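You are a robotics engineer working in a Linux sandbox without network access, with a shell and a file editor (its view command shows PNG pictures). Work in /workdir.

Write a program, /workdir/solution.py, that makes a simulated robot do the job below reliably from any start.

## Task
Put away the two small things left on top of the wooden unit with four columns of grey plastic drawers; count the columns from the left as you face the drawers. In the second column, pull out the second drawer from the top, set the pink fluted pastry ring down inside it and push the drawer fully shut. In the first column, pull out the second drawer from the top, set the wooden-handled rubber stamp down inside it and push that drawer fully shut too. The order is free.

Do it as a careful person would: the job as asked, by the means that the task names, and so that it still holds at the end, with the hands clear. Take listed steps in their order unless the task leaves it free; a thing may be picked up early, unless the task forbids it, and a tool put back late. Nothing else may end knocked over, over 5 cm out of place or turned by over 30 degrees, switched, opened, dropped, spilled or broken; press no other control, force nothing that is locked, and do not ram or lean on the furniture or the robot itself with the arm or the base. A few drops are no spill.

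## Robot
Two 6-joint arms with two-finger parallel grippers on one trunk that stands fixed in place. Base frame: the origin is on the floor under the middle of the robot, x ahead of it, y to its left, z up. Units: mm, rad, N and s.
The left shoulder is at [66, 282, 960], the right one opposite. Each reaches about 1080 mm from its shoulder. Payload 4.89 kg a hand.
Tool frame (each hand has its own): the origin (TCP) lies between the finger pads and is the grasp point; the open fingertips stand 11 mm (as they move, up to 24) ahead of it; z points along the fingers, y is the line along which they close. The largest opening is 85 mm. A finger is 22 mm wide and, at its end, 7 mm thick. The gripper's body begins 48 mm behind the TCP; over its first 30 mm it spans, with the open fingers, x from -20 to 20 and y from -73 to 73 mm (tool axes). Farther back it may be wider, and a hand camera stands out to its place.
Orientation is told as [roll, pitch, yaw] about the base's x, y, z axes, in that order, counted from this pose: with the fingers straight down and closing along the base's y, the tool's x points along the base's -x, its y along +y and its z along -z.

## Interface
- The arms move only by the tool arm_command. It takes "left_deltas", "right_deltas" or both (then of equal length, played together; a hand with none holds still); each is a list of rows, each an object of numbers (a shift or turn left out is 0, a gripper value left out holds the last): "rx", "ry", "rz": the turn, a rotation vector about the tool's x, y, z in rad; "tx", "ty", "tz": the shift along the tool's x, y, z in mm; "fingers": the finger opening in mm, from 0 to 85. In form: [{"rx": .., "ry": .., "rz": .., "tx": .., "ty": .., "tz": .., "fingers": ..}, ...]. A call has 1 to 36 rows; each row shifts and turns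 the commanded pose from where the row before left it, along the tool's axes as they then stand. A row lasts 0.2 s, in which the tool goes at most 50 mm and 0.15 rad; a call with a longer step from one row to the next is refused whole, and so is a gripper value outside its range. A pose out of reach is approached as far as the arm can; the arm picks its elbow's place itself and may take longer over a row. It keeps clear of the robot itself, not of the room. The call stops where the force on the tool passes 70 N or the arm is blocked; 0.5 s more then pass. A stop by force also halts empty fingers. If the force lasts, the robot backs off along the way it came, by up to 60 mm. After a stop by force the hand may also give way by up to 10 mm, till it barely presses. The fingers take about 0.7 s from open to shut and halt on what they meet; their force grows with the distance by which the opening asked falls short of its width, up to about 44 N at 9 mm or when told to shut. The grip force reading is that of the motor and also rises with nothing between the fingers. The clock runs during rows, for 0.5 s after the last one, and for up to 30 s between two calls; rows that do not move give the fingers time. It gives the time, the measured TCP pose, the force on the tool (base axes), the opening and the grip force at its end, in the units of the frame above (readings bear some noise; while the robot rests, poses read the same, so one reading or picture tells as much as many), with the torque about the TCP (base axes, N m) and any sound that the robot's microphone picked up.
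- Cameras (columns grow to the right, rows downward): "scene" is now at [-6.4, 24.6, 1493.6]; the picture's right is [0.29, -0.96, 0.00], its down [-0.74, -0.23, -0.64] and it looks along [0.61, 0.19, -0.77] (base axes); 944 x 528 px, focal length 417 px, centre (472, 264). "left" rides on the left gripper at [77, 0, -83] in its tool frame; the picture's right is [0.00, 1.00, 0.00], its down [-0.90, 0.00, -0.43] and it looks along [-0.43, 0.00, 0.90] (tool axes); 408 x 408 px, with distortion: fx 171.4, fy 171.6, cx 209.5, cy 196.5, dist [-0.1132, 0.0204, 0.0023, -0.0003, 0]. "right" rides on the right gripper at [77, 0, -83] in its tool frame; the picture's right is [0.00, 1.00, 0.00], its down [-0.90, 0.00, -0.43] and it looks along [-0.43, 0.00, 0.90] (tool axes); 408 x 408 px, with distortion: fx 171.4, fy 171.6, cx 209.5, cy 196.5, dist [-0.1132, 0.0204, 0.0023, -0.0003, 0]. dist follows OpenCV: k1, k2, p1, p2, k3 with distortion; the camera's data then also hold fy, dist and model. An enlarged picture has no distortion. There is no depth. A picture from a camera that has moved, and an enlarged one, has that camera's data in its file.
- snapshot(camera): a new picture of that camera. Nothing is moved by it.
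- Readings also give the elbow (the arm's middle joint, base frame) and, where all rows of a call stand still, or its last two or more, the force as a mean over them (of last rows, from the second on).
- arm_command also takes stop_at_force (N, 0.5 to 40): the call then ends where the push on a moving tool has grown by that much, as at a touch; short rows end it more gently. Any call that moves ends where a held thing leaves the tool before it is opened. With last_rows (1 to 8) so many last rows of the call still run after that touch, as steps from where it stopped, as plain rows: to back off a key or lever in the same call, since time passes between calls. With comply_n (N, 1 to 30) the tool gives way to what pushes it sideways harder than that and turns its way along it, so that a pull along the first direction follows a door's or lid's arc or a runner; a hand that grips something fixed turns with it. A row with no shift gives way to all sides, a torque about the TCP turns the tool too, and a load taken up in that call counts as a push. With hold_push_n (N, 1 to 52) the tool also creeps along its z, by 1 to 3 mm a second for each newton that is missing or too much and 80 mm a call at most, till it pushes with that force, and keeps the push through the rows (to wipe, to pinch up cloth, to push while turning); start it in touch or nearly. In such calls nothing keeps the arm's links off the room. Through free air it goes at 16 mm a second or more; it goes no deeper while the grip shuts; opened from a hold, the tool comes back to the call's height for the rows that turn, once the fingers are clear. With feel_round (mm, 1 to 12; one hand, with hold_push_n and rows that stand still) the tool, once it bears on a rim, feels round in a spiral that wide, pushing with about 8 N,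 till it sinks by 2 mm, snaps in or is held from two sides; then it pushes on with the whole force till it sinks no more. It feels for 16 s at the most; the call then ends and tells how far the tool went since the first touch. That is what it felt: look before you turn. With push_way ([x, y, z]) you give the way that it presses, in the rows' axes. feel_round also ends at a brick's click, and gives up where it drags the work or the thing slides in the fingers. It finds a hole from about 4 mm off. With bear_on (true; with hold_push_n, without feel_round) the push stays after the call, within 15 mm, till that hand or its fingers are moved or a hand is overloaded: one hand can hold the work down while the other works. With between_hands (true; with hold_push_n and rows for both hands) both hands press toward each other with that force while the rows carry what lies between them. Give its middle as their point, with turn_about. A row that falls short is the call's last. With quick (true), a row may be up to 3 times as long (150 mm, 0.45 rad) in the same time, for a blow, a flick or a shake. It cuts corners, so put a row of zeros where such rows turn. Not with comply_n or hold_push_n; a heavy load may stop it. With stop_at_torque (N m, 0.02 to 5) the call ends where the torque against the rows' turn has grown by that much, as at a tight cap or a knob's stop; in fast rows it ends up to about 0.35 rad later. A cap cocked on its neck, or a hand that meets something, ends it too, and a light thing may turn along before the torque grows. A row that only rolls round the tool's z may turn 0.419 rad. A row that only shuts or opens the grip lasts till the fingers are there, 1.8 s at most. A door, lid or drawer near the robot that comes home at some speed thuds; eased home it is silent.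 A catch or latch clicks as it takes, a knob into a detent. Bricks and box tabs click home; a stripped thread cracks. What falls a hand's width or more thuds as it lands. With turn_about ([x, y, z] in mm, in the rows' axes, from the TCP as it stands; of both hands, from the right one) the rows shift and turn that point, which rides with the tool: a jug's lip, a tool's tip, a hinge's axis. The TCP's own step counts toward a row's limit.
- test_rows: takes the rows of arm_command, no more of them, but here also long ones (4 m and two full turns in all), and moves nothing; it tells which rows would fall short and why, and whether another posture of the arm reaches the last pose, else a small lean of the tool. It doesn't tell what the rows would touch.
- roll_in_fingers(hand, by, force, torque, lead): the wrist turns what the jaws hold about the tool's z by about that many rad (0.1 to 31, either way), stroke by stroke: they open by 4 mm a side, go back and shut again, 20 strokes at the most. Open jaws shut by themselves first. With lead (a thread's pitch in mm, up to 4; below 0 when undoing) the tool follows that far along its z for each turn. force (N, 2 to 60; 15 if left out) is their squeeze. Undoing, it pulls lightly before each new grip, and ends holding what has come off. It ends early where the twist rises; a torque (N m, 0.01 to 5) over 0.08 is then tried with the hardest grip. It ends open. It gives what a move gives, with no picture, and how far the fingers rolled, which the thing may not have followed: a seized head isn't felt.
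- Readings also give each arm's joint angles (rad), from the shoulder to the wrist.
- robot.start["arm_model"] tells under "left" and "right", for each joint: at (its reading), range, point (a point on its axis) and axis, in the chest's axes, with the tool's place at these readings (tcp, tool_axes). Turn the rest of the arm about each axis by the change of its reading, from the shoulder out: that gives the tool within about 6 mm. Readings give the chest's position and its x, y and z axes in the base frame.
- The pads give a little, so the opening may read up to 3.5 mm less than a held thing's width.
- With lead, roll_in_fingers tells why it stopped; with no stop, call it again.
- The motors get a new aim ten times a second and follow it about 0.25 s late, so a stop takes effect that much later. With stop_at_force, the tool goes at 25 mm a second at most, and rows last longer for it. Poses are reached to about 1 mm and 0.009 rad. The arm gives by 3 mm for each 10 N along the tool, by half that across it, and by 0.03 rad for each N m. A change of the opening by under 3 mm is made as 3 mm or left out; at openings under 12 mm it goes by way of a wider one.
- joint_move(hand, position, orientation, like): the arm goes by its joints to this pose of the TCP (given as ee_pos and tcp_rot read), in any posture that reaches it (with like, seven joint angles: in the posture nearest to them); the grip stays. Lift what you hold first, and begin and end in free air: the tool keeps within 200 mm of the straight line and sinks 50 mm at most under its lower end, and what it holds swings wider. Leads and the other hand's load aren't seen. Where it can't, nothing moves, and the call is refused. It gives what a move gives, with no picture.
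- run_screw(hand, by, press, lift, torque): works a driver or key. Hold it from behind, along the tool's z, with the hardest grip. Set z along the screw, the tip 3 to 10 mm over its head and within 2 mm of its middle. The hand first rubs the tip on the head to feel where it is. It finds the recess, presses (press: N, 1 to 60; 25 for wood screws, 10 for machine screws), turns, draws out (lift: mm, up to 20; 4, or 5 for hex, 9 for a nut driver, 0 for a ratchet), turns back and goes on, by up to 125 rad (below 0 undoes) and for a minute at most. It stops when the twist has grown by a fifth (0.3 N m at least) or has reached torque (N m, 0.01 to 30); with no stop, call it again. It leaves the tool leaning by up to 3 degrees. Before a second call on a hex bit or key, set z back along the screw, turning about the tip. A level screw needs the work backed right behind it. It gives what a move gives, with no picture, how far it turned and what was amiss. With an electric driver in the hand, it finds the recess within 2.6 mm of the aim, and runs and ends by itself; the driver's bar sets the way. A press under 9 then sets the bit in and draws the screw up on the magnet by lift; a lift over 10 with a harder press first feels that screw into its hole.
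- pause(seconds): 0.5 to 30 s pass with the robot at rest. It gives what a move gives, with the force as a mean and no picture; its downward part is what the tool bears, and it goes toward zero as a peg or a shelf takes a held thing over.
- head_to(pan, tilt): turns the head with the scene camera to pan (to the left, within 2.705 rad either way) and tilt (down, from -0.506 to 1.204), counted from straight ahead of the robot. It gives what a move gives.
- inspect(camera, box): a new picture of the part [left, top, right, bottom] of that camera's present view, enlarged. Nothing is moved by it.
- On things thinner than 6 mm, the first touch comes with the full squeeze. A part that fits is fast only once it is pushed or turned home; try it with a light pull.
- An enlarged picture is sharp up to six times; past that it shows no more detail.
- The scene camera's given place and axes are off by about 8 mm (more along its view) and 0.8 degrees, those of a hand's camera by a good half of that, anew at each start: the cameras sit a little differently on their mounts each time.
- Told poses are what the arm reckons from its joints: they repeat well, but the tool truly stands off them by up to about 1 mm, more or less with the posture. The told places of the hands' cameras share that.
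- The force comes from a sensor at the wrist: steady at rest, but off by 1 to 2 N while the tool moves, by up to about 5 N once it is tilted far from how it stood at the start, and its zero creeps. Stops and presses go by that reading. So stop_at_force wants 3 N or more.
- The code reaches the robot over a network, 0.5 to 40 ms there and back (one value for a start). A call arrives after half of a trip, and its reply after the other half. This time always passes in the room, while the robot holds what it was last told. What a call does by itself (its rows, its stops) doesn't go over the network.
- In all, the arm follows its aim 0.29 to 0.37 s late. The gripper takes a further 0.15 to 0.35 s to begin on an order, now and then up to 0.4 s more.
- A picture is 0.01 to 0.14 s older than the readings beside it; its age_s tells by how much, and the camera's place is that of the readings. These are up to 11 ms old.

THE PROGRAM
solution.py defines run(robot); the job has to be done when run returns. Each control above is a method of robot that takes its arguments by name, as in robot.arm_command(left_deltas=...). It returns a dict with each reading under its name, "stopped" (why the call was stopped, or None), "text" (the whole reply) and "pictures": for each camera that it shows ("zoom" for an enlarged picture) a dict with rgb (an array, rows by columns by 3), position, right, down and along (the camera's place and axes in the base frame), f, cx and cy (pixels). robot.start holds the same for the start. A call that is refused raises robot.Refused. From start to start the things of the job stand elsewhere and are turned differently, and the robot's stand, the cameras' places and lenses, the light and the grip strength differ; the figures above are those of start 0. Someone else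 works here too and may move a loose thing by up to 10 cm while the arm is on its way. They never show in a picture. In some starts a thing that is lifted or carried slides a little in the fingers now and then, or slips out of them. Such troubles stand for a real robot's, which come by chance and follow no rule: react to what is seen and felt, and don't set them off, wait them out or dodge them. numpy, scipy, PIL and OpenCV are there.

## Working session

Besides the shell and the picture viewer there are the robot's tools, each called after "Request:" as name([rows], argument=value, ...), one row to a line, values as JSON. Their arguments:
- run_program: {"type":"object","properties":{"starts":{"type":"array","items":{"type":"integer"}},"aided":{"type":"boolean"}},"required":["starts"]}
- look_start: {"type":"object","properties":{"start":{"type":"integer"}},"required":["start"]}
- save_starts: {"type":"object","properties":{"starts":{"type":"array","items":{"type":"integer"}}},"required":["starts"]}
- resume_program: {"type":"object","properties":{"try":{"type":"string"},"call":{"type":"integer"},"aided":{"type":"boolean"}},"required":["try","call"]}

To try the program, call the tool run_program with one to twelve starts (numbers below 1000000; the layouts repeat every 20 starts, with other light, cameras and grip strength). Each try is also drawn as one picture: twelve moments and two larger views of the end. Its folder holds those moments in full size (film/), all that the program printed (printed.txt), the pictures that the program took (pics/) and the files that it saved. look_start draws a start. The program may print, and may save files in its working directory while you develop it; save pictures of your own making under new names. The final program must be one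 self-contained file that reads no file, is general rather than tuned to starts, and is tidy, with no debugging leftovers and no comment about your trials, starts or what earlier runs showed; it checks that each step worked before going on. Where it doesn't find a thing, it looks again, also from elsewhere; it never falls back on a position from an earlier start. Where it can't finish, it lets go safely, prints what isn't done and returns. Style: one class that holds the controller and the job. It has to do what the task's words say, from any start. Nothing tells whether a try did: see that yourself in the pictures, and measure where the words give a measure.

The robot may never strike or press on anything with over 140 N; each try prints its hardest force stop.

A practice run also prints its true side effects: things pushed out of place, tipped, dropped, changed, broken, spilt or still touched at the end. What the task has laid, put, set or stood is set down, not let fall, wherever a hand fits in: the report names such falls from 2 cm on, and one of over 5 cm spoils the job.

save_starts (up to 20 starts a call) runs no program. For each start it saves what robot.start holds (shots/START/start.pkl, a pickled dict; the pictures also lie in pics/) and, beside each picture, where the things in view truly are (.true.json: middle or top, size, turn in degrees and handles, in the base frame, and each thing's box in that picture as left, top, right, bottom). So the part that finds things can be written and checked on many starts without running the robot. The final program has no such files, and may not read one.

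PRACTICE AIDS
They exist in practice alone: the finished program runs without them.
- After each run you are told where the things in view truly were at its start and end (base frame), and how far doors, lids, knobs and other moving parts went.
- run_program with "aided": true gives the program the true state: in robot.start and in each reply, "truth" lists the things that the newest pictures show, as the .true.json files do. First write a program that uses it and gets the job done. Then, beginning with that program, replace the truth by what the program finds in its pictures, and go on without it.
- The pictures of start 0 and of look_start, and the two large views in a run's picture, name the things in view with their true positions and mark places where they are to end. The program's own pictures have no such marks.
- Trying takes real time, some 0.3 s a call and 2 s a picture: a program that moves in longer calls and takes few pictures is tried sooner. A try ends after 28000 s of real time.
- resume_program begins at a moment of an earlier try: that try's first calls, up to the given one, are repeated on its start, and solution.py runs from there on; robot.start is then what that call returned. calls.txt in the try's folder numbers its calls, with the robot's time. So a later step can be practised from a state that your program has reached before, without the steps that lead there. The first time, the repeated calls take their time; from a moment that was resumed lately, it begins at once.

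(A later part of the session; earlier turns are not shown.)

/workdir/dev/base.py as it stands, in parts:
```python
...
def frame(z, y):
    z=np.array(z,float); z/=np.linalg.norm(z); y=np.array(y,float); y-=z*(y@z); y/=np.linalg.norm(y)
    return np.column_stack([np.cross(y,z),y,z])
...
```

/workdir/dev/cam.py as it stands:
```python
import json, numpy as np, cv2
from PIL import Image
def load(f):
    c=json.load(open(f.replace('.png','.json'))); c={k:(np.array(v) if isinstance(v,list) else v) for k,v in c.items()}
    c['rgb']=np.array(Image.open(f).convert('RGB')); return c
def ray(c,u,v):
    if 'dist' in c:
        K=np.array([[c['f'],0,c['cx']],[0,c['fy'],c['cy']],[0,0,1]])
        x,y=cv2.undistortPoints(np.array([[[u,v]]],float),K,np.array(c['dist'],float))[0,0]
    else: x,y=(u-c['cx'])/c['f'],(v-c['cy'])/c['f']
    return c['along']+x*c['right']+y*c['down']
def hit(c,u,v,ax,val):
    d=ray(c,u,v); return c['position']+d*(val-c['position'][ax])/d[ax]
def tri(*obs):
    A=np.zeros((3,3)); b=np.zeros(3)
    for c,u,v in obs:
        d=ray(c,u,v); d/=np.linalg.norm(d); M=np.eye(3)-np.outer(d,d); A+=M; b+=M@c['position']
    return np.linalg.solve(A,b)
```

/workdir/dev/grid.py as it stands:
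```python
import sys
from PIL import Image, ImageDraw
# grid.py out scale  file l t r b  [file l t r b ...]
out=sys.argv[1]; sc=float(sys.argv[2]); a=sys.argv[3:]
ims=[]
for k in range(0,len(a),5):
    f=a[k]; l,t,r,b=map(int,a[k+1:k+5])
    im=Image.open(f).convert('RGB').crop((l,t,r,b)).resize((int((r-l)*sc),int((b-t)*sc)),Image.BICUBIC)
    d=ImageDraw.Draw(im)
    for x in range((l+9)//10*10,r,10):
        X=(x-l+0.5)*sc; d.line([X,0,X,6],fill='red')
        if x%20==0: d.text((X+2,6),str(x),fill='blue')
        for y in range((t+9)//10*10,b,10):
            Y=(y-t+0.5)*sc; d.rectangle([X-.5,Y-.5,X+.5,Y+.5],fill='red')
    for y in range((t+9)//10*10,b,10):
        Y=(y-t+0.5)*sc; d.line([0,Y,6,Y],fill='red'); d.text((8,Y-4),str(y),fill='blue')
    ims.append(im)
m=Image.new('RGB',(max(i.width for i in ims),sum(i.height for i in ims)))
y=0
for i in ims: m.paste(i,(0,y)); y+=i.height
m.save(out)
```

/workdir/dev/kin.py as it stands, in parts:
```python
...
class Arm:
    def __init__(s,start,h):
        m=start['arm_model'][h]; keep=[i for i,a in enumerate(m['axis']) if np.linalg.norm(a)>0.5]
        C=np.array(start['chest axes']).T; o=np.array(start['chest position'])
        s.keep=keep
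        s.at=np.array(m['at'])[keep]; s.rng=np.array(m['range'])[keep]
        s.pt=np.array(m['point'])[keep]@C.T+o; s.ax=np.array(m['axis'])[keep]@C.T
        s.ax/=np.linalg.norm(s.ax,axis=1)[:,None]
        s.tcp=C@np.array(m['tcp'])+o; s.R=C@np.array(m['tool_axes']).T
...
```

View /workdir/pics/a.png

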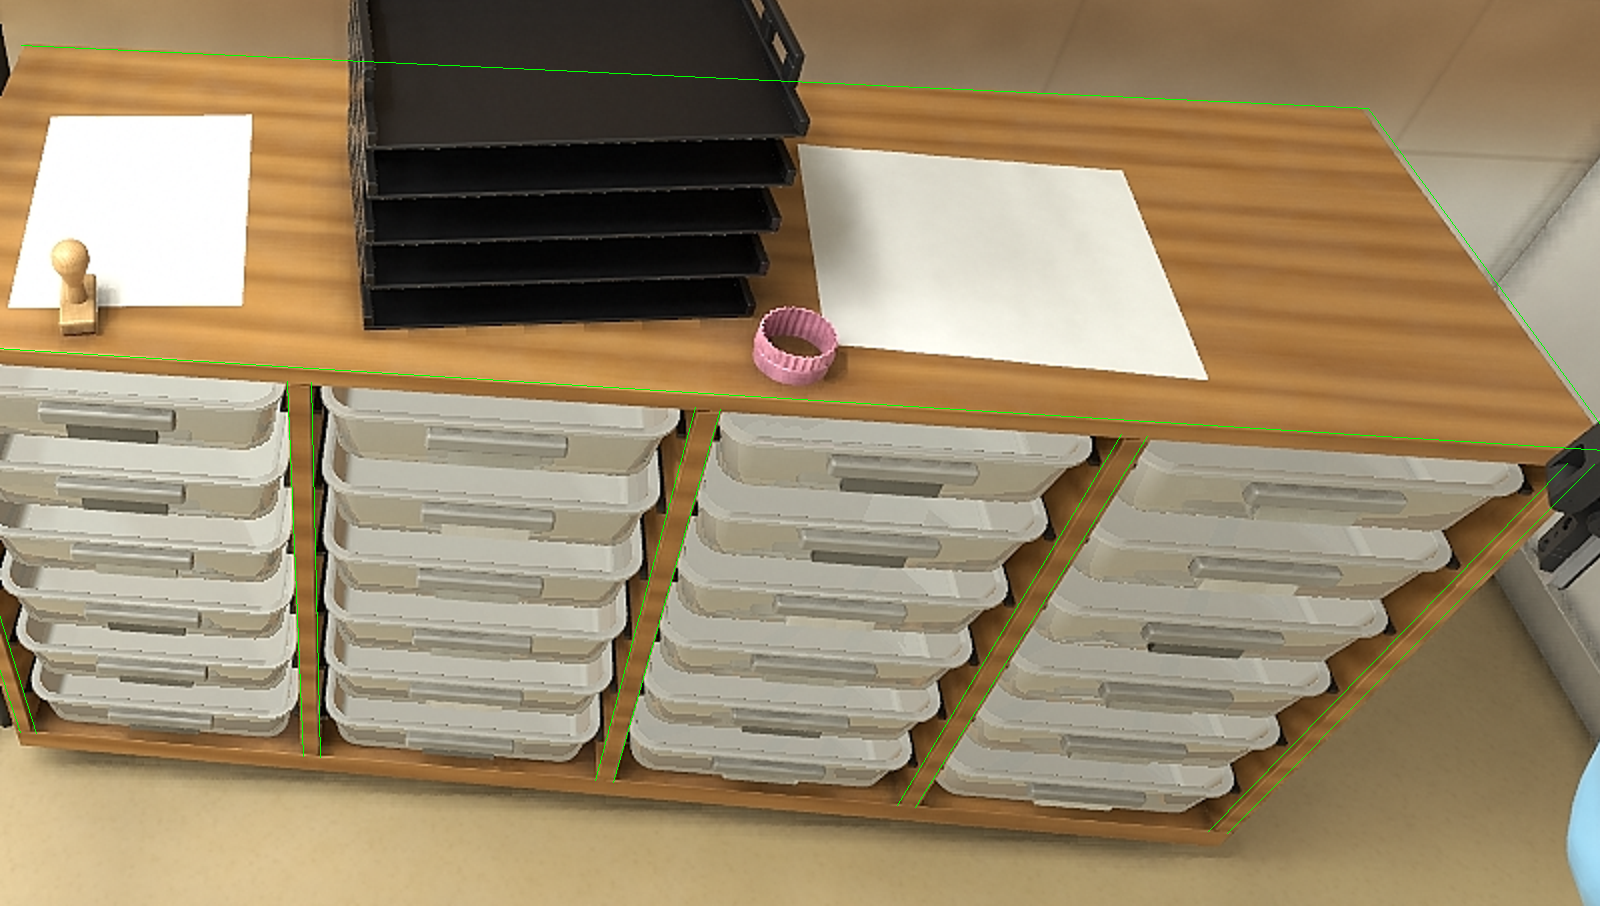

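```bash
cd /workdir && cat > /tmp/a.py <<'EOF'
import sys; sys.path.insert(0,'dev')
from cam import *
from scipy.spatial.transform import Rotation as Rot
np.set_printoptions(precision=1,suppress=True)
c=load('shots/8/pics/000_scene.png')
print([hit(c,u,v,2,797) for u,v in ((176,463),(365,330),(630,362),(790,500),(450,495))])
c=load('shots/1/pics/000_scene.png')
print([hit(c,u,v,2,797) for u,v in ((176,440),(385,343),(770,468))])
P='runs/004_start0/pics/'
print(json.load(open(P+'008_zoom.json')))
EOF
python3 /tmp/a.py; P=runs/004_start0/pics; python3 dev/grid.py pics/a.png 4 $P/008_zoom.png 0 120 408 300; cat runs/003_start0/printed.txt | tail -3
```

```text
[array([-118.1,  538.2,  797. ]), array([163.9, 266.1, 797. ]), array([ 163. , -302.7,  797. ]), array([ -42.8, -550.9,  797. ]), array([-105.9,   36.2,  797. ])]
[array([-116.8,  556.6,  797. ]), array([167.8, 277.6, 797. ]), array([ 173.5, -462.8,  797. ])]
{'position': [329.2, 529.5, 1083.3], 'right': [-0.3882, 0.9216, 0.0006], 'down': [0.8323, 0.3503, 0.4295], 'along': [0.3956, 0.1672, -0.9031], 'f': 317.6, 'cx': 202.5, 'cy': 75.1, 'age_s': 0.031}
left t 30.2 [661.5, 278.1, 552.8] [-0.002, 0.002, 0.0] F [-0.1, 0.4, 0.8] T [-0.05, -0.01, 0.02] w 0.0 31.7 q [0.012, 1.068, 0.0, 1.731, 2.798, 1.569, 0.014] stopped: None
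left t 32.7 [662.7, 277.9, 515.4] [-0.002, 0.0, 0.0] F [-0.2, 0.2, 0.2] T [-0.03, -0.08, 0.0] w 0.0 34.0 q [0.012, 1.154, 0.0, 1.688, 2.843, 1.569, 0.014] stopped: stopped in row 10 (left hand): the force on the tool changed by as much as was asked; the commanded pose now lies on the row's line, as far along as the tool got
left t 34.4 [660.2, 277.8, 703.2] [-0.002, -0.003, 0.0] F [-0.4, 0.4, 0.3] T [-0.06, -0.05, 0.01] w 0.0 32.4 q [0.014, 0.742, 0.0, 1.822, 2.566, 1.569, 0.014] stopped: None
```

View /workdir/pics/a.png

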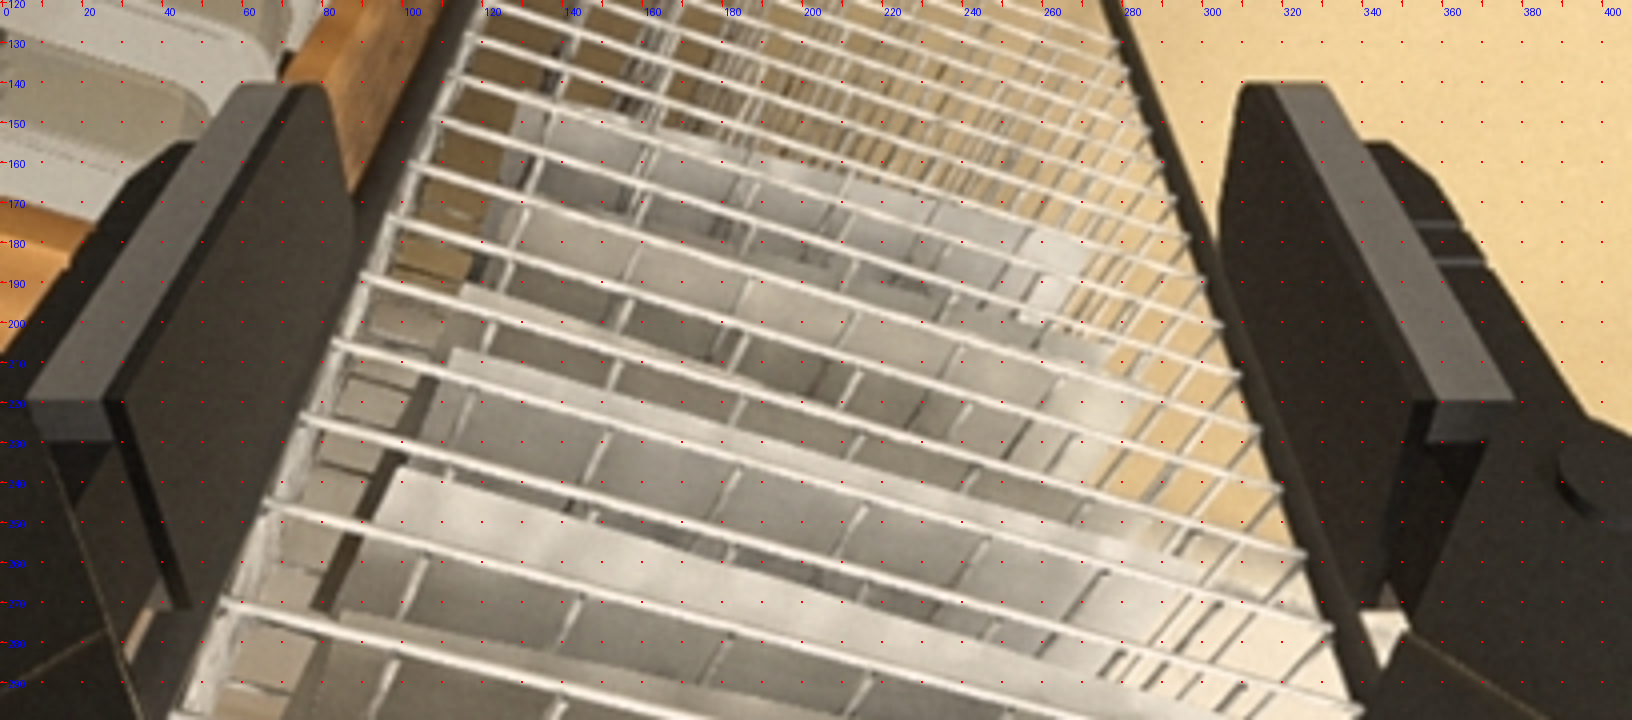

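```bash
cd /workdir && cat > /tmp/a.py <<'EOF'
import sys; sys.path.insert(0,'dev')
from cam import *
from PIL import ImageDraw
P='runs/004_start0/pics/'
out=[]
for f in ('014_zoom','018_zoom'):
    c=load(P+f+'.png'); S=np.array([823,303,712.])
    v=S-c['position']; v[2]=0; v/=np.linalg.norm(v); e=np.array([v[1],-v[0],0])
    a,h=np.meshgrid(np.arange(-45,45,0.125),np.arange(90,-12,-0.125))
    D=S+a[...,None]*e+h[...,None]*[0,0,1]-c['position']; z=D@c['along']
    im=cv2.remap(c['rgb'],(c['cx']+c['f']*(D@c['right'])/z).astype('f4'),(c['cy']+c['f']*(D@c['down'])/z).astype('f4'),cv2.INTER_CUBIC)
    im=Image.fromarray(im); d=ImageDraw.Draw(im)
    for hh in range(-10,90,5):
        d.text((2,(90-hh)*8-4),str(hh),fill='blue')
        for aa in range(-40,45,5): d.rectangle([(aa+45)*8-1,(90-hh)*8-1,(aa+45)*8+1,(90-hh)*8+1],fill='red' if aa else 'blue')
    out.append(np.array(im))
Image.fromarray(np.hstack(out)).save('pics/a.png')
EOF
python3 /tmp/a.py
```

```text
(no output)
```

View /workdir/pics/a.png

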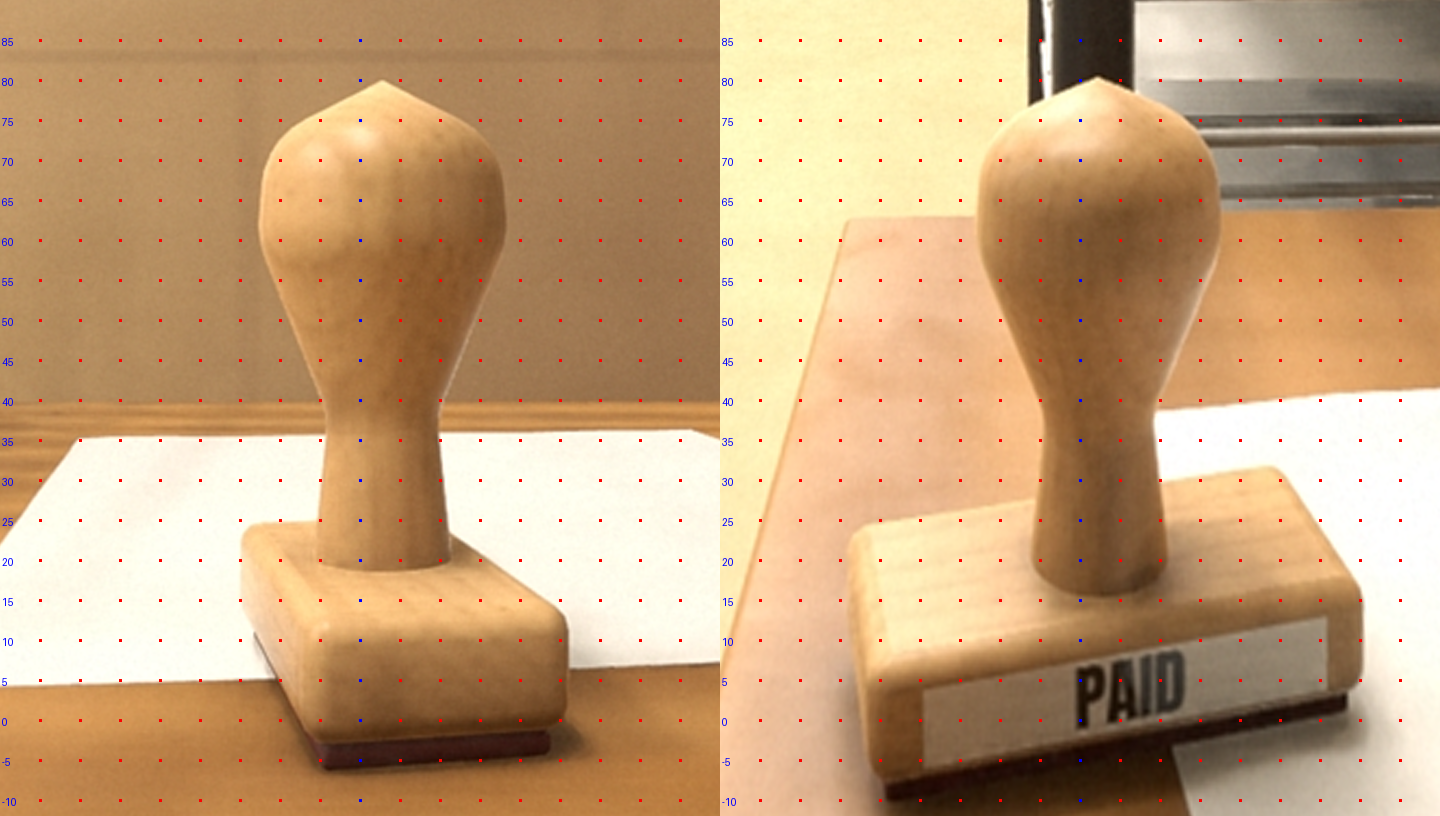

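```bash
cd /workdir && cat > job.py <<'EOF'
"""Put the pastry ring and the rubber stamp away in their drawers.

Lengths are in mm. The unit's frame has its origin on the floor under the middle of the
first column's front, with x into the unit, y to the left and z up.
"""
from itertools import product

import cv2
import numpy as np
from scipy.ndimage import map_coordinates
from scipy.optimize import least_squares
from scipy.spatial.transform import Rotation

UP = np.array([0.0, 0.0, 1.0])
FINGERS_DOWN = np.diag([-1.0, 1.0, -1.0])
SIDE = {"left": 1, "right": -1}

# The unit and its drawers.
TOP, DEPTH, COLUMN_PITCH, DRAWER_PITCH = 712.0, 460.0, 335.0, 99.3
LEFT_END, RIGHT_END = 177.0, -1182.0
HANDLE_X, HANDLE_Z, RIM_Z, DRAWER_FLOOR = -4.0, 540.0, 561.0, 492.0
STACK_SIZE = np.array([330.0, 260.0, 230.0])

# The two things.
RING_RADIUS, RING_HEIGHT = 31.0, 30.0
KNOB_RADIUS, KNOB_HEIGHT = 15.3, 62.0


class PutAway:
    """Controller and job: open a drawer, set a thing down in it, shut it."""

    JOBS = (("ring", "right", 1), ("stamp", "left", 0))

    def __init__(self, robot):
        self.robot = robot
        self.state = robot.start
        self.unit = None
        self.stack = None
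        self.opened = {}
        self.lens_shift = {"left": np.zeros(3), "right": np.zeros(3)}
        self.scene_fix = (np.eye(3), np.zeros(3))

    # ------------------------------------------------------------------ frames

    @staticmethod
    def grid(*axes):
        return np.array(list(product(*axes)), float)

    @staticmethod
    def unit_vector(v):
        return v / np.maximum(np.linalg.norm(v, axis=-1, keepdims=True), 1e-9)

    @staticmethod
    def placed(points, poses):
        """Model points under poses (x, y, z, roll, pitch, yaw)."""
        poses = np.asarray(poses, float)
        turn = Rotation.from_euler("xyz", poses[..., 3:]).as_matrix()
        return np.asarray(points, float) @ np.swapaxes(turn, -1, -2) + poses[..., None, :3]

    @staticmethod
    def standing(xy_yaw, z=0.0):
        """Full poses of something that stands level at (x, y, yaw)."""
        poses = np.zeros(np.shape(xy_yaw)[:-1] + (6,))
        poses[..., [0, 1, 5]] = xy_yaw
        poses[..., 2] = z
        return poses

    def at(self, x, y, z):
        """A point of the unit's frame in the base frame."""
        return self.placed([[x, y, z]], self.standing(self.unit))[0]

    def in_unit(self, points):
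        turn = Rotation.from_euler("z", self.unit[2]).as_matrix()
        return (points - self.at(0, 0, 0)) @ turn

    def facing(self, lean=0.0, spin=0.0, heading=0.0):
        """Tool axes: fingers down, spun about themselves, leant towards a heading (degrees)."""
        yaw = 0.0 if self.unit is None else np.degrees(self.unit[2])
        turn = Rotation.from_euler("ZYZ", [yaw + heading, -lean, spin], degrees=True)
        return turn.as_matrix() @ FINGERS_DOWN

    # ------------------------------------------------------------------ motion

    def pose(self, hand):
        turn = Rotation.from_euler("xyz", self.state[f"{hand}_tcp_rot"]).as_matrix()
        return np.array(self.state[f"{hand}_ee_pos"], float), turn @ FINGERS_DOWN

    def width(self, hand):
        return self.state[f"{hand}_width"]

    @staticmethod
    def path(poses, step=40.0):
        """Points and axes along straight legs through the poses, one row apart."""
        points, axes = [poses[0][0]], [poses[0][1]]
        for (p, a), (q, b) in zip(poses, poses[1:]):
            turn = Rotation.from_matrix(a.T @ b).as_rotvec()
            rows = int(max(np.linalg.norm(q - p) / step, np.linalg.norm(turn) / 0.12)) + 1
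            share = np.arange(1, rows + 1)[:, None] / rows
            points.extend(p + share * (q - p))
            axes.extend(a @ Rotation.from_rotvec(share * turn).as_matrix())
        return np.array(points), np.array(axes)

    def drive(self, hand, *poses, step=40.0, **options):
        """Go through the poses; returns why the arm stopped early, or None."""
        points, axes = self.path([self.pose(hand), *poses], step)
        rows = []
        for p, a, q, b in zip(points, axes, points[1:], axes[1:]):
            values = [*(a.T @ (q - p)), *Rotation.from_matrix(a.T @ b).as_rotvec()]
            rows.append(dict(zip(("tx", "ty", "tz", "rx", "ry", "rz"), map(float, values))))
        for first in range(0, len(rows), 36):
            chunk = {f"{hand}_deltas": rows[first:first + 36]}
            self.state = self.robot.arm_command(**chunk, **options)
            if self.state["stopped"]:
                return self.state["stopped"]
        return None

    def go(self, hand, *poses, **options):
        """Like drive, through free air: the hand has to arrive."""
        stopped = self.drive(hand, *poses, **options)
        if not stopped and np.linalg.norm(self.pose(hand)[0] - poses[-1][0]) > 2.5:
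            stopped = self.drive(hand, poses[-1], **options)
        if stopped or np.linalg.norm(self.pose(hand)[0] - poses[-1][0]) > 8:
            raise RuntimeError(f"the {hand} hand did not arrive ({stopped or 'out of reach'})")

    def grip(self, hand, opening):
        self.state = self.robot.arm_command(**{f"{hand}_deltas": [{"fingers": float(opening)}]})
        return self.width(hand)

    def back_off(self, hand, distance):
        point, axes = self.pose(hand)
        self.go(hand, (point - distance * axes[:, 2], axes), step=25)

    def travel(self, hand, goal):
        """Go to a pose by the shortest of a few ways that keeps clear of everything."""
        start = self.pose(hand)
        (x0, y0, z0), (x1, y1, z1) = self.in_unit(np.array([start[0], goal[0]]))
        high, front = max(z0, z1, TOP + 130), min(x0, x1, -130)
        above = [(self.at(x0, y0, high), start[1]), (self.at(x1, y1, high), goal[1])]
        before = [(self.at(front, y0, high), start[1]), (self.at(front, y1, high), goal[1])]
        level = (self.at(front, (y0 + y1) / 2, high), self.facing(10))
        ways = [[], above[:1], above[1:], above, [above[0], *before, above[1]],
                [above[0], level, above[1]], [above[0], before[0], level, before[1], above[1]]]
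        room = [self.clearance(hand, *self.path([start, *way, goal], 20), self.width(hand)).min()
                for way in ways]
        best = int(np.argmax(np.minimum(room, 12)))
        if room[best] < -10:
            raise RuntimeError(f"there is no clear way for the {hand} hand")
        self.go(hand, *ways[best], goal)

    def rest_pose(self, hand):
        """Out of the head camera's view, with plain floor behind the fingertips."""
        return np.array([330.0, 560.0 * SIDE[hand], 980.0]), self.facing(-30)

    # ------------------------------------------------------------------ arm model

    def arm_balls(self, hand, points, axes):
        """Balls round the forearm and wrist at these tool poses, and the joints' slack."""
        model, side = self.robot.start["arm_model"][hand], SIDE[hand]
        base = np.add(model["point"][0], self.robot.start["chest position"])
        upper, fore, offset, wrist, tool = 425.0, 392.0, 127.0, 100.0, 242.0
        along = axes[..., 2]
        last = points - tool * along
        dx, dy = last[..., 0] - base[0], last[..., 1] - base[1]
        spread = np.maximum(np.hypot(dx, dy), offset)
        swing = np.arctan2(dy, dx) + side * np.arcsin(offset / spread)
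        ahead = np.stack([np.cos(swing), np.sin(swing), 0 * swing], -1)
        left = np.cross(UP, ahead)
        link = self.unit_vector(np.cross(along, left))
        middle = last - wrist * link
        first = middle + side * offset * left
        out, up = ((first - base) * ahead).sum(-1), first[..., 2] - base[2]
        span = np.hypot(out, up)
        bend = np.arccos(np.clip((span**2 - upper**2 - fore**2) / (2 * upper * fore), -1, 1))
        lift = np.arctan2(out, up) - np.arctan2(fore * np.sin(bend), upper + fore * np.cos(bend))
        elbow = base + upper * (np.sin(lift)[..., None] * ahead + np.cos(lift)[..., None] * UP)
        pitch = lift + bend + np.arctan2(link[..., 2], (link * ahead).sum(-1))
        roll = np.arctan2((link * axes[..., 1]).sum(-1), -(link * axes[..., 0]).sum(-1))
        limits = np.array(model["range"])
        slack = np.min([upper + fore - 12 - span, spread - offset - 30,
                        300 * (limits[1, 1] - lift), 300 * (limits[3, 1] - bend),
                        300 * (limits[4, 1] - pitch), 300 * (limits[6, 1] - 0.2 - abs(roll)),
                        300 * (0.9 - abs((along * left).sum(-1)))], axis=0)
        balls = [first + share * (elbow - first) for share in (0, 0.2, 0.4, 0.6, 0.8, 1)]
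        balls += [(first + middle) / 2, middle, (middle + last) / 2, last]
        return np.stack(balls, -2), np.array([65, 55, 55, 55, 60, 75, 55, 68, 55, 65]), slack

    @staticmethod
    def gripper_balls(opening):
        """Balls (x, y, z, radius) round the gripper and its camera, in the tool's frame."""
        half = opening / 2
        ahead = np.sqrt(57.0**2 - (half - 5) ** 2) - 43
        finger = [(-7, half + 4, ahead + 6, 5), (7, half + 4, ahead + 6, 5),
                  (0, half + 6, ahead - 12, 12), (0, half + 18, ahead - 36, 15),
                  (0, half / 2 + 36, -55, 17), (0, 52, -78, 20)]
        body = [(0, 0, -80, 36), (0, 0, -110, 42), (0, 0, -150, 45), (0, 0, -195, 50),
                (85, 0, -99, 30), (55, 0, -125, 22)]
        return np.array(finger + [(x, -y, z, r) for x, y, z, r in finger] + body)

    def obstacles(self):
        """Boxes (pose, low corner, high corner) that the arms keep out of."""
        unit = self.standing(self.unit)
        boxes = [(np.zeros(6), (-120, -560, 740), (170, 560, 797)),
                 (np.zeros(6), (-2000, -2000, -100), (2000, 2000, 0)),
                 (unit, (HANDLE_X, RIGHT_END, 0), (DEPTH, LEFT_END, TOP)),
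                 (unit, (30, LEFT_END + 20, 0), (DEPTH + 100, 1000, 1060)),
                 (unit, (DEPTH + 20, -2000, 0), (DEPTH + 200, 2000, 2500))]
        if self.stack is not None:
            boxes.append((self.standing(self.stack, TOP + STACK_SIZE[2] / 2),
                          -STACK_SIZE / 2, STACK_SIZE / 2))
        for column, out in self.opened.items():
            y, low = -column * COLUMN_PITCH, DRAWER_FLOOR - 5
            boxes += [(unit, (-out, y - 156, low), (0, y + 156, DRAWER_FLOOR)),
                      (unit, (HANDLE_X - out, y - 156, low), (20 - out, y + 156, RIM_Z)),
                      (unit, (-out, y - 156, low), (0, y - 138, RIM_Z)),
                      (unit, (-out, y + 138, low), (0, y + 156, RIM_Z))]
        return boxes

    def clearance(self, hand, points, axes, opening):
        """For each tool pose, the joints' slack and the distance from each obstacle."""
        axes = np.broadcast_to(axes, points.shape + (3,))
        centres, radii, slack = self.arm_balls(hand, points, axes)
        gripper = self.gripper_balls(opening)
        fitted = points[..., None, :] + gripper[:, :3] @ np.swapaxes(axes, -1, -2)
        centres, radii = np.concatenate([centres, fitted], -2), np.r_[radii, gripper[:, 3]]
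        room = [slack]
        for pose, low, high in self.obstacles():
            local = (centres - pose[:3]) @ Rotation.from_euler("z", pose[5]).as_matrix()
            beyond = np.maximum(np.subtract(low, local), np.subtract(local, high))
            distance = np.linalg.norm(np.maximum(beyond, 0), axis=-1)
            room.append((distance + np.minimum(beyond.max(-1), 0) - radii).min(-1))
        return np.stack(room, -1)

    # ------------------------------------------------------------------ pictures

    def look(self, camera, box=None):
        """A picture without distortion, with the camera's corrected place and axes."""
        if box is None and camera == "scene":
            picture = dict(self.robot.snapshot(camera=camera)["pictures"][camera])
        else:
            reply = self.robot.inspect(camera=camera, box=[int(v) for v in box])
            picture = dict(reply["pictures"]["zoom"])
        if camera == "scene":
            turn, shift = self.scene_fix
            for axis in ("right", "down", "along"):
                picture[axis] = turn @ picture[axis]
            picture["position"] = turn @ picture["position"] + shift
        else:
            picture["position"] = picture["position"] + self.pose(camera)[1] @ self.lens_shift[camera]
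        return picture

    def look_ahead(self, hand, half, lower=0):
        """The middle of a hand camera's view, enlarged."""
        lens = self.robot.start["pictures"][hand]
        u, v = lens["cx"], lens["cy"] + lower
        return self.look(hand, [u - half, v - half, u + half, v + half])

    @staticmethod
    def project(picture, points):
        rays = points - picture["position"]
        scale = picture["f"] / np.maximum(rays @ picture["along"], 1.0)
        return np.stack([picture["cx"] + scale * (rays @ picture["right"]),
                         picture["cy"] + scale * (rays @ picture["down"])], -1)

    @staticmethod
    def ground(picture, pixel, height):
        """The point at this height that a pixel shows."""
        ray = (picture["along"] + (pixel[0] - picture["cx"]) / picture["f"] * picture["right"]
               + (pixel[1] - picture["cy"]) / picture["f"] * picture["down"])
        return picture["position"] + ray * (height - picture["position"][2]) / min(ray[2], -1e-3)

    @staticmethod
    def sample(image, pixels):
        return map_coordinates(image, [pixels[..., 1], pixels[..., 0]], order=1)

    @staticmethod
    def log_colours(picture, blur):
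        return np.log(cv2.GaussianBlur(picture["rgb"].astype(np.float32), (0, 0), blur) + 10)

    def edge_field(self, picture, blur):
        """Colour edges as (cos, sin) of twice their normal's angle, with a length under 1."""
        gy, gx = np.gradient(self.log_colours(picture, blur) * blur, axis=(0, 1))
        xx, yy, xy = (gx * gx).mean(-1), (gy * gy).mean(-1), (gx * gy).mean(-1)
        strength = np.sqrt(xx + yy) + 1e-6
        scale = strength * (strength + 0.02)
        return (xx - yy) / scale, 2 * xy / scale

    def edge_match(self, field, pixels, normals):
        nx, ny = normals[..., 0], normals[..., 1]
        return (self.sample(field[0], pixels) * (nx * nx - ny * ny)
                + self.sample(field[1], pixels) * 2 * nx * ny)

    def outline(self, picture, ends):
        """Pixels and normals of edge pieces, given as pairs of points that follow each other."""
        pixels = self.project(picture, ends)
        way = self.unit_vector(pixels[..., 1::2, :] - pixels[..., ::2, :])
        return pixels[..., ::2, :], way[..., ::-1] * [1, -1]

    def pieces(self, lines, spacing):
        """Short edge pieces spread along straight lines."""
        ends = []
        for a, b in np.array(lines, float):
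            count = max(2, int(np.linalg.norm(b - a) / spacing))
            for share in (np.arange(count) + 0.5) / count:
                ends += [a + share * (b - a), a + share * (b - a) + self.unit_vector(b - a)]
        return np.array(ends)

    def rate_edges(self, picture, model, candidates, blur):
        """How well the model's edges lie on the picture's, for each candidate."""
        field = self.edge_field(picture, blur)
        return np.concatenate([
            self.edge_match(field, *self.outline(picture, model(part))).mean(-1)
            for part in np.array_split(candidates, len(candidates) // 4000 + 1)])

    def fit_edges(self, picture, model, start, spread, reaches):
        """Draw the model's edges onto the picture's; returns its parameters and the match."""
        field = self.edge_field(picture, 1.0)
        found = start = np.array(start, float)
        for reach in reaches:
            pixels, normals = self.outline(picture, model(found))
            offsets = np.linspace(-reach, reach, 41)
            tried = pixels[:, None] + offsets[:, None] * normals[:, None]
            match = self.edge_match(field, tried, normals[:, None])
            match *= 1 - 0.15 * (offsets / reach) ** 2
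            targets = tried[np.arange(len(tried)), match.argmax(1)]
            weights = match.max(1) > 0.25

            def misfit(values):
                apart = ((self.outline(picture, model(values))[0] - targets) * normals).sum(1)
                return np.r_[apart * weights, (values - start) / spread]

            found = least_squares(misfit, found, loss="cauchy", f_scale=reach / 4, x_scale=spread).x
        return found, self.edge_match(field, *self.outline(picture, model(found))).mean()

    def fit_blob(self, picture, blob, corners, height):
        """Place (x, y, yaw) of a convex body whose outline is the blob's, and the misfit in mm."""
        angles = np.linspace(0, 2 * np.pi, 24, endpoint=False)
        ways = np.array([np.cos(angles), np.sin(angles)])
        extents = (blob @ ways).max(0) + 0.5
        centre = self.ground(picture, (blob.min(0) + blob.max(0)) / 2, height)

        def misfit(place):
            pixels = self.project(picture, self.placed(corners, self.standing(place, height)))
            return (pixels @ ways).max(0) - extents

        fits = [least_squares(misfit, [centre[0], centre[1], yaw], loss="soft_l1",
                              x_scale=[10, 10, 0.1]) for yaw in np.arange(4) * np.pi / 4]
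        best = min(fits, key=lambda fit: fit.cost)
        size = (centre - picture["position"]) @ picture["along"] / picture["f"]
        return best.x, np.abs(best.fun).mean() * abs(size)

    @staticmethod
    def blobs(mask):
        """Outlines of the mask's largest patches."""
        mask = cv2.morphologyEx(mask.astype(np.uint8), cv2.MORPH_OPEN, np.ones((3, 3), np.uint8))
        contours = cv2.findContours(mask, cv2.RETR_EXTERNAL, cv2.CHAIN_APPROX_NONE)[0]
        largest = sorted(contours, key=cv2.contourArea, reverse=True)[:3]
        return [contour[:, 0].astype(float) for contour in largest if len(contour) > 20]

    # ------------------------------------------------------------------ finding things

    def calibrate(self, hand):
        """Find how the hand's camera sits on its mount from where it sees the finger pads."""
        picture = self.look_ahead(hand, 105, lower=55)
        point, axes = self.pose(hand)
        inner = self.width(hand) / 2
        outer, tip, heel = inner + 7.5, 11.0, -26.5
        pad = np.array([[(11, outer, tip - 3), (11, outer, heel)], [(11, inner + 1, tip - 3), (11, inner + 1, heel)],
                        [(-11, inner, tip - 3), (-11, inner, heel)], [(9, inner, tip), (-9, inner, tip)],
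                        [(10.5, inner, tip - 0.5), (10.5, outer, tip - 0.5)], [(11, inner, heel), (11, outer, heel)]])
        ends = self.pieces([*pad, *(pad * [1, -1, 1])], 1.5)

        def model(shift):
            return point + (ends - shift[..., None, :]) @ axes.T

        shifts = self.grid(*[np.arange(-15, 16, 1.5)] * 3)
        rough = shifts[self.rate_edges(picture, model, shifts, 2.0).argmax()]
        shift, match = self.fit_edges(picture, model, rough, [3, 3, 3], (5, 3, 2))
        self.lens_shift[hand] = self.lens_shift[hand] + shift
        return match

    def frame_lines(self, columns):
        """Edges of the unit's wooden frame round these columns."""
        posts = COLUMN_PITCH * (0.5 - np.arange(columns[0], columns[-1] + 2))
        left, right = posts[0] + 9.5, posts[-1] - 9.5
        lines = [[(1, y + s, 90), (1, y + s, TOP - 22)] for y in posts for s in (-9.5, 9.5)]
        return lines + [[(0, left, z), (0, right, z)] for z in (TOP, TOP - 20, 55)]

    def drawer_lines(self, column, rows):
        """Edges of the handles and rims of a column's drawers; row 0 is the second from the top."""
        y, lines = -column * COLUMN_PITCH, []
        for drop in DRAWER_PITCH * np.array(rows):
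            for x, z, half in ((-3, HANDLE_Z - 8, 55), (11, HANDLE_Z + 9, 55), (12, RIM_Z, 120)):
                lines.append([(x, y - half, z - drop), (x, y + half, z - drop)])
        return lines

    def spot_unit(self, picture):
        """The unit's full pose in a picture of the head camera, and how sure that is."""
        colours = self.log_colours(picture, 1.5)
        warmth = colours[..., 0] - colours[..., 2]
        middles = -COLUMN_PITCH * np.arange(4)
        posts = COLUMN_PITCH * (0.5 - np.arange(5))
        heights, along = np.linspace(130, 620, 6), np.linspace(RIGHT_END + 20, LEFT_END - 20, 30)
        wood = np.r_[self.grid([0], posts, heights), self.grid([5, 30], along, [TOP]), self.grid([0], along, [70])]
        grey = np.r_[self.grid([5], (middles[:, None] + [-115, 0, 115]).ravel(), heights),
                     self.grid([0], along, [650]), self.grid([0], [LEFT_END + 70], heights)]
        places = self.grid(np.arange(500, 1101, 15), np.arange(-100, 701, 12), np.radians(np.arange(-24, 25, 2)))
        contrast = np.concatenate([
            self.sample(warmth, self.project(picture, self.placed(wood, part))).mean(-1)
            - self.sample(warmth, self.project(picture, self.placed(grey, part))).mean(-1)
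            for part in np.array_split(self.standing(places), 20)])
        corners = [(0, LEFT_END, TOP), (DEPTH, LEFT_END, TOP), (DEPTH, RIGHT_END, TOP), (0, RIGHT_END, TOP)]
        ends = self.pieces(self.frame_lines(range(4)) + list(zip(corners, corners[1:])), 20)
        return self.fit_edges(picture, lambda pose: self.placed(ends, pose), self.standing(places[contrast.argmax()]),
                              [15, 15, 10, 0.015, 0.015, 0.03], (8, 5, 3, 2, 1.5))

    def spot_column(self, picture, column):
        """The unit's place from a close picture of one column, and how sure that is."""
        ends = self.pieces(self.frame_lines([column]) + self.drawer_lines(column, (-1, 0, 1)), 8)

        def model(place):
            return self.placed(ends, self.standing(place))

        steps = np.arange(-45, 46, 3)
        places = self.unit + self.grid(steps, steps, np.radians([-1.5, 0, 1.5]))
        rough = places[self.rate_edges(picture, model, places, 1.5).argmax()]
        return self.fit_edges(picture, model, rough, [5, 5, 0.02], (5, 3, 2))

    def spot_stack(self, picture):
        """Place of the black letter trays, the one tall thing on the unit's top."""
        light = self.log_colours(picture, 1.0).max(-1)
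        top = self.placed(self.grid([20, DEPTH], [RIGHT_END + 50, LEFT_END - 50], [TOP, TOP + STACK_SIZE[2]]),
                          self.standing(self.unit))
        region = np.zeros(light.shape, np.uint8)
        cv2.fillConvexPoly(region, cv2.convexHull(self.project(picture, top).astype(np.int32)), 1)
        dark = (light < np.percentile(light[region > 0], 70) - 0.8) & (region > 0)
        corners = self.grid(*np.outer(STACK_SIZE / 2, [-1, 1]))
        for blob in self.blobs(dark):
            place, misfit = self.fit_blob(picture, blob, corners, TOP + STACK_SIZE[2] / 2)
            if misfit < 20:
                return place
        return None

    def spot_ring(self, picture, level, places):
        """The ring on a surface at this level: (match, its middle, its axis)."""
        red, green, blue = np.moveaxis(self.log_colours(picture, 1.0), -1, 0)
        pink = ((red + blue) / 2 - green > 0.12) & (red - green > 0.12) & (red > np.log(55))
        angles = np.linspace(0, 2 * np.pi, 36, endpoint=False)
        rims = np.array([(RING_RADIUS * np.cos(a), RING_RADIUS * np.sin(a), s * RING_HEIGHT / 2)
                         for a in angles for s in (-1, 1)])
        best = (0.0, None, None)
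        for blob, on_edge in product(self.blobs(pink), (False, True)):
            height = level + (RING_RADIUS if on_edge else RING_HEIGHT / 2)
            (x, y, yaw), misfit = self.fit_blob(picture, blob, rims[:, ::-1] if on_edge else rims, height)
            match = 1 / (1 + misfit / 2)
            if match > best[0] and np.linalg.norm(places - [x, y], axis=1).min() < 25:
                axis = np.array([np.cos(yaw), np.sin(yaw), 0]) if on_edge else UP
                best = (match, np.array([x, y, height]), axis)
        return best

    def handle_edges(self, picture, knob, axis):
        """Outline of the stamp's handle, whose axis runs from the knob towards the block."""
        sight = self.unit_vector(knob - picture["position"])
        across = axis - sight * (axis * sight).sum(-1, keepdims=True)
        shown = np.linalg.norm(across, axis=-1, keepdims=True)
        taper = np.arccos(0.32 / np.maximum(shown, 0.32))
        flank = np.linspace(5, 22, 4)
        neck = np.linspace(29, 38, 3)
        angles = np.concatenate([taper + (2 * np.pi - 2 * taper) * np.linspace(0, 1, 20),
                                 taper * np.repeat([1, -1], 4), 0 * taper + np.repeat([1.57, -1.57], 3)], -1)
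        offsets = np.r_[np.zeros(20), flank, flank, neck, neck]
        radii = np.maximum(KNOB_RADIUS - 0.32 * offsets, 7 + 0.07 * (offsets - 26))
        first = self.unit_vector(across)[..., None, :]
        second = np.cross(sight[..., None, :], first)
        cos, sin = np.cos(angles)[..., None], np.sin(angles)[..., None]
        points = knob[..., None, :] + offsets[:, None] * axis[..., None, :] + radii[:, None] * (cos * first + sin * second)
        ends = np.stack([points, points + cos * second - sin * first], -2)
        return ends.reshape(ends.shape[:-3] + (-1, 3))

    def spot_stamp(self, picture, level, places):
        """The stamp on a surface at this level: (match, its knob, the axis from there)."""
        colours = self.log_colours(picture, 2.0)
        wooden = ((colours[..., 0] - colours[..., 2] > 0.25) & (colours[..., 1] - colours[..., 2] > 0.08)
                  & (colours[..., 0] > np.log(60))).astype(np.float32)
        best = (0.0, None, None)
        for height, rise in ((KNOB_HEIGHT, -np.pi / 2), (KNOB_RADIUS, 0.0), (KNOB_RADIUS, 0.33)):
            def knob_and_axis(values):
                x, y, yaw = np.moveaxis(values, -1, 0)
                return (np.stack([x, y, 0 * x + level + height], -1),
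                        np.stack([np.cos(yaw) * np.cos(rise), np.sin(yaw) * np.cos(rise), 0 * x + np.sin(rise)], -1))

            def model(values):
                return self.handle_edges(picture, *knob_and_axis(values))

            knobs = np.c_[places, np.full(len(places), level + height)]
            spots = places[self.sample(wooden, self.project(picture, knobs)) > 0.5]
            if not len(spots):
                continue
            yaws = [0.0] if rise < 0 else np.radians(np.arange(0, 360, 20))
            candidates = np.c_[np.repeat(spots, len(yaws), 0), np.tile(yaws, len(spots))]
            size = picture["f"] / np.linalg.norm(knobs.mean(0) - picture["position"])
            rating = self.rate_edges(picture, model, candidates, max(1.0, 1.2 * size))
            for rough in candidates[np.argsort(-rating)[:3]]:
                values, match = self.fit_edges(picture, model, rough, [3, 3, 0.2], (3 * size, 2 * size, 1.5))
                if match > best[0]:
                    best = (match, *knob_and_axis(values))
        return best
EOF
```

```text
(no output)
```

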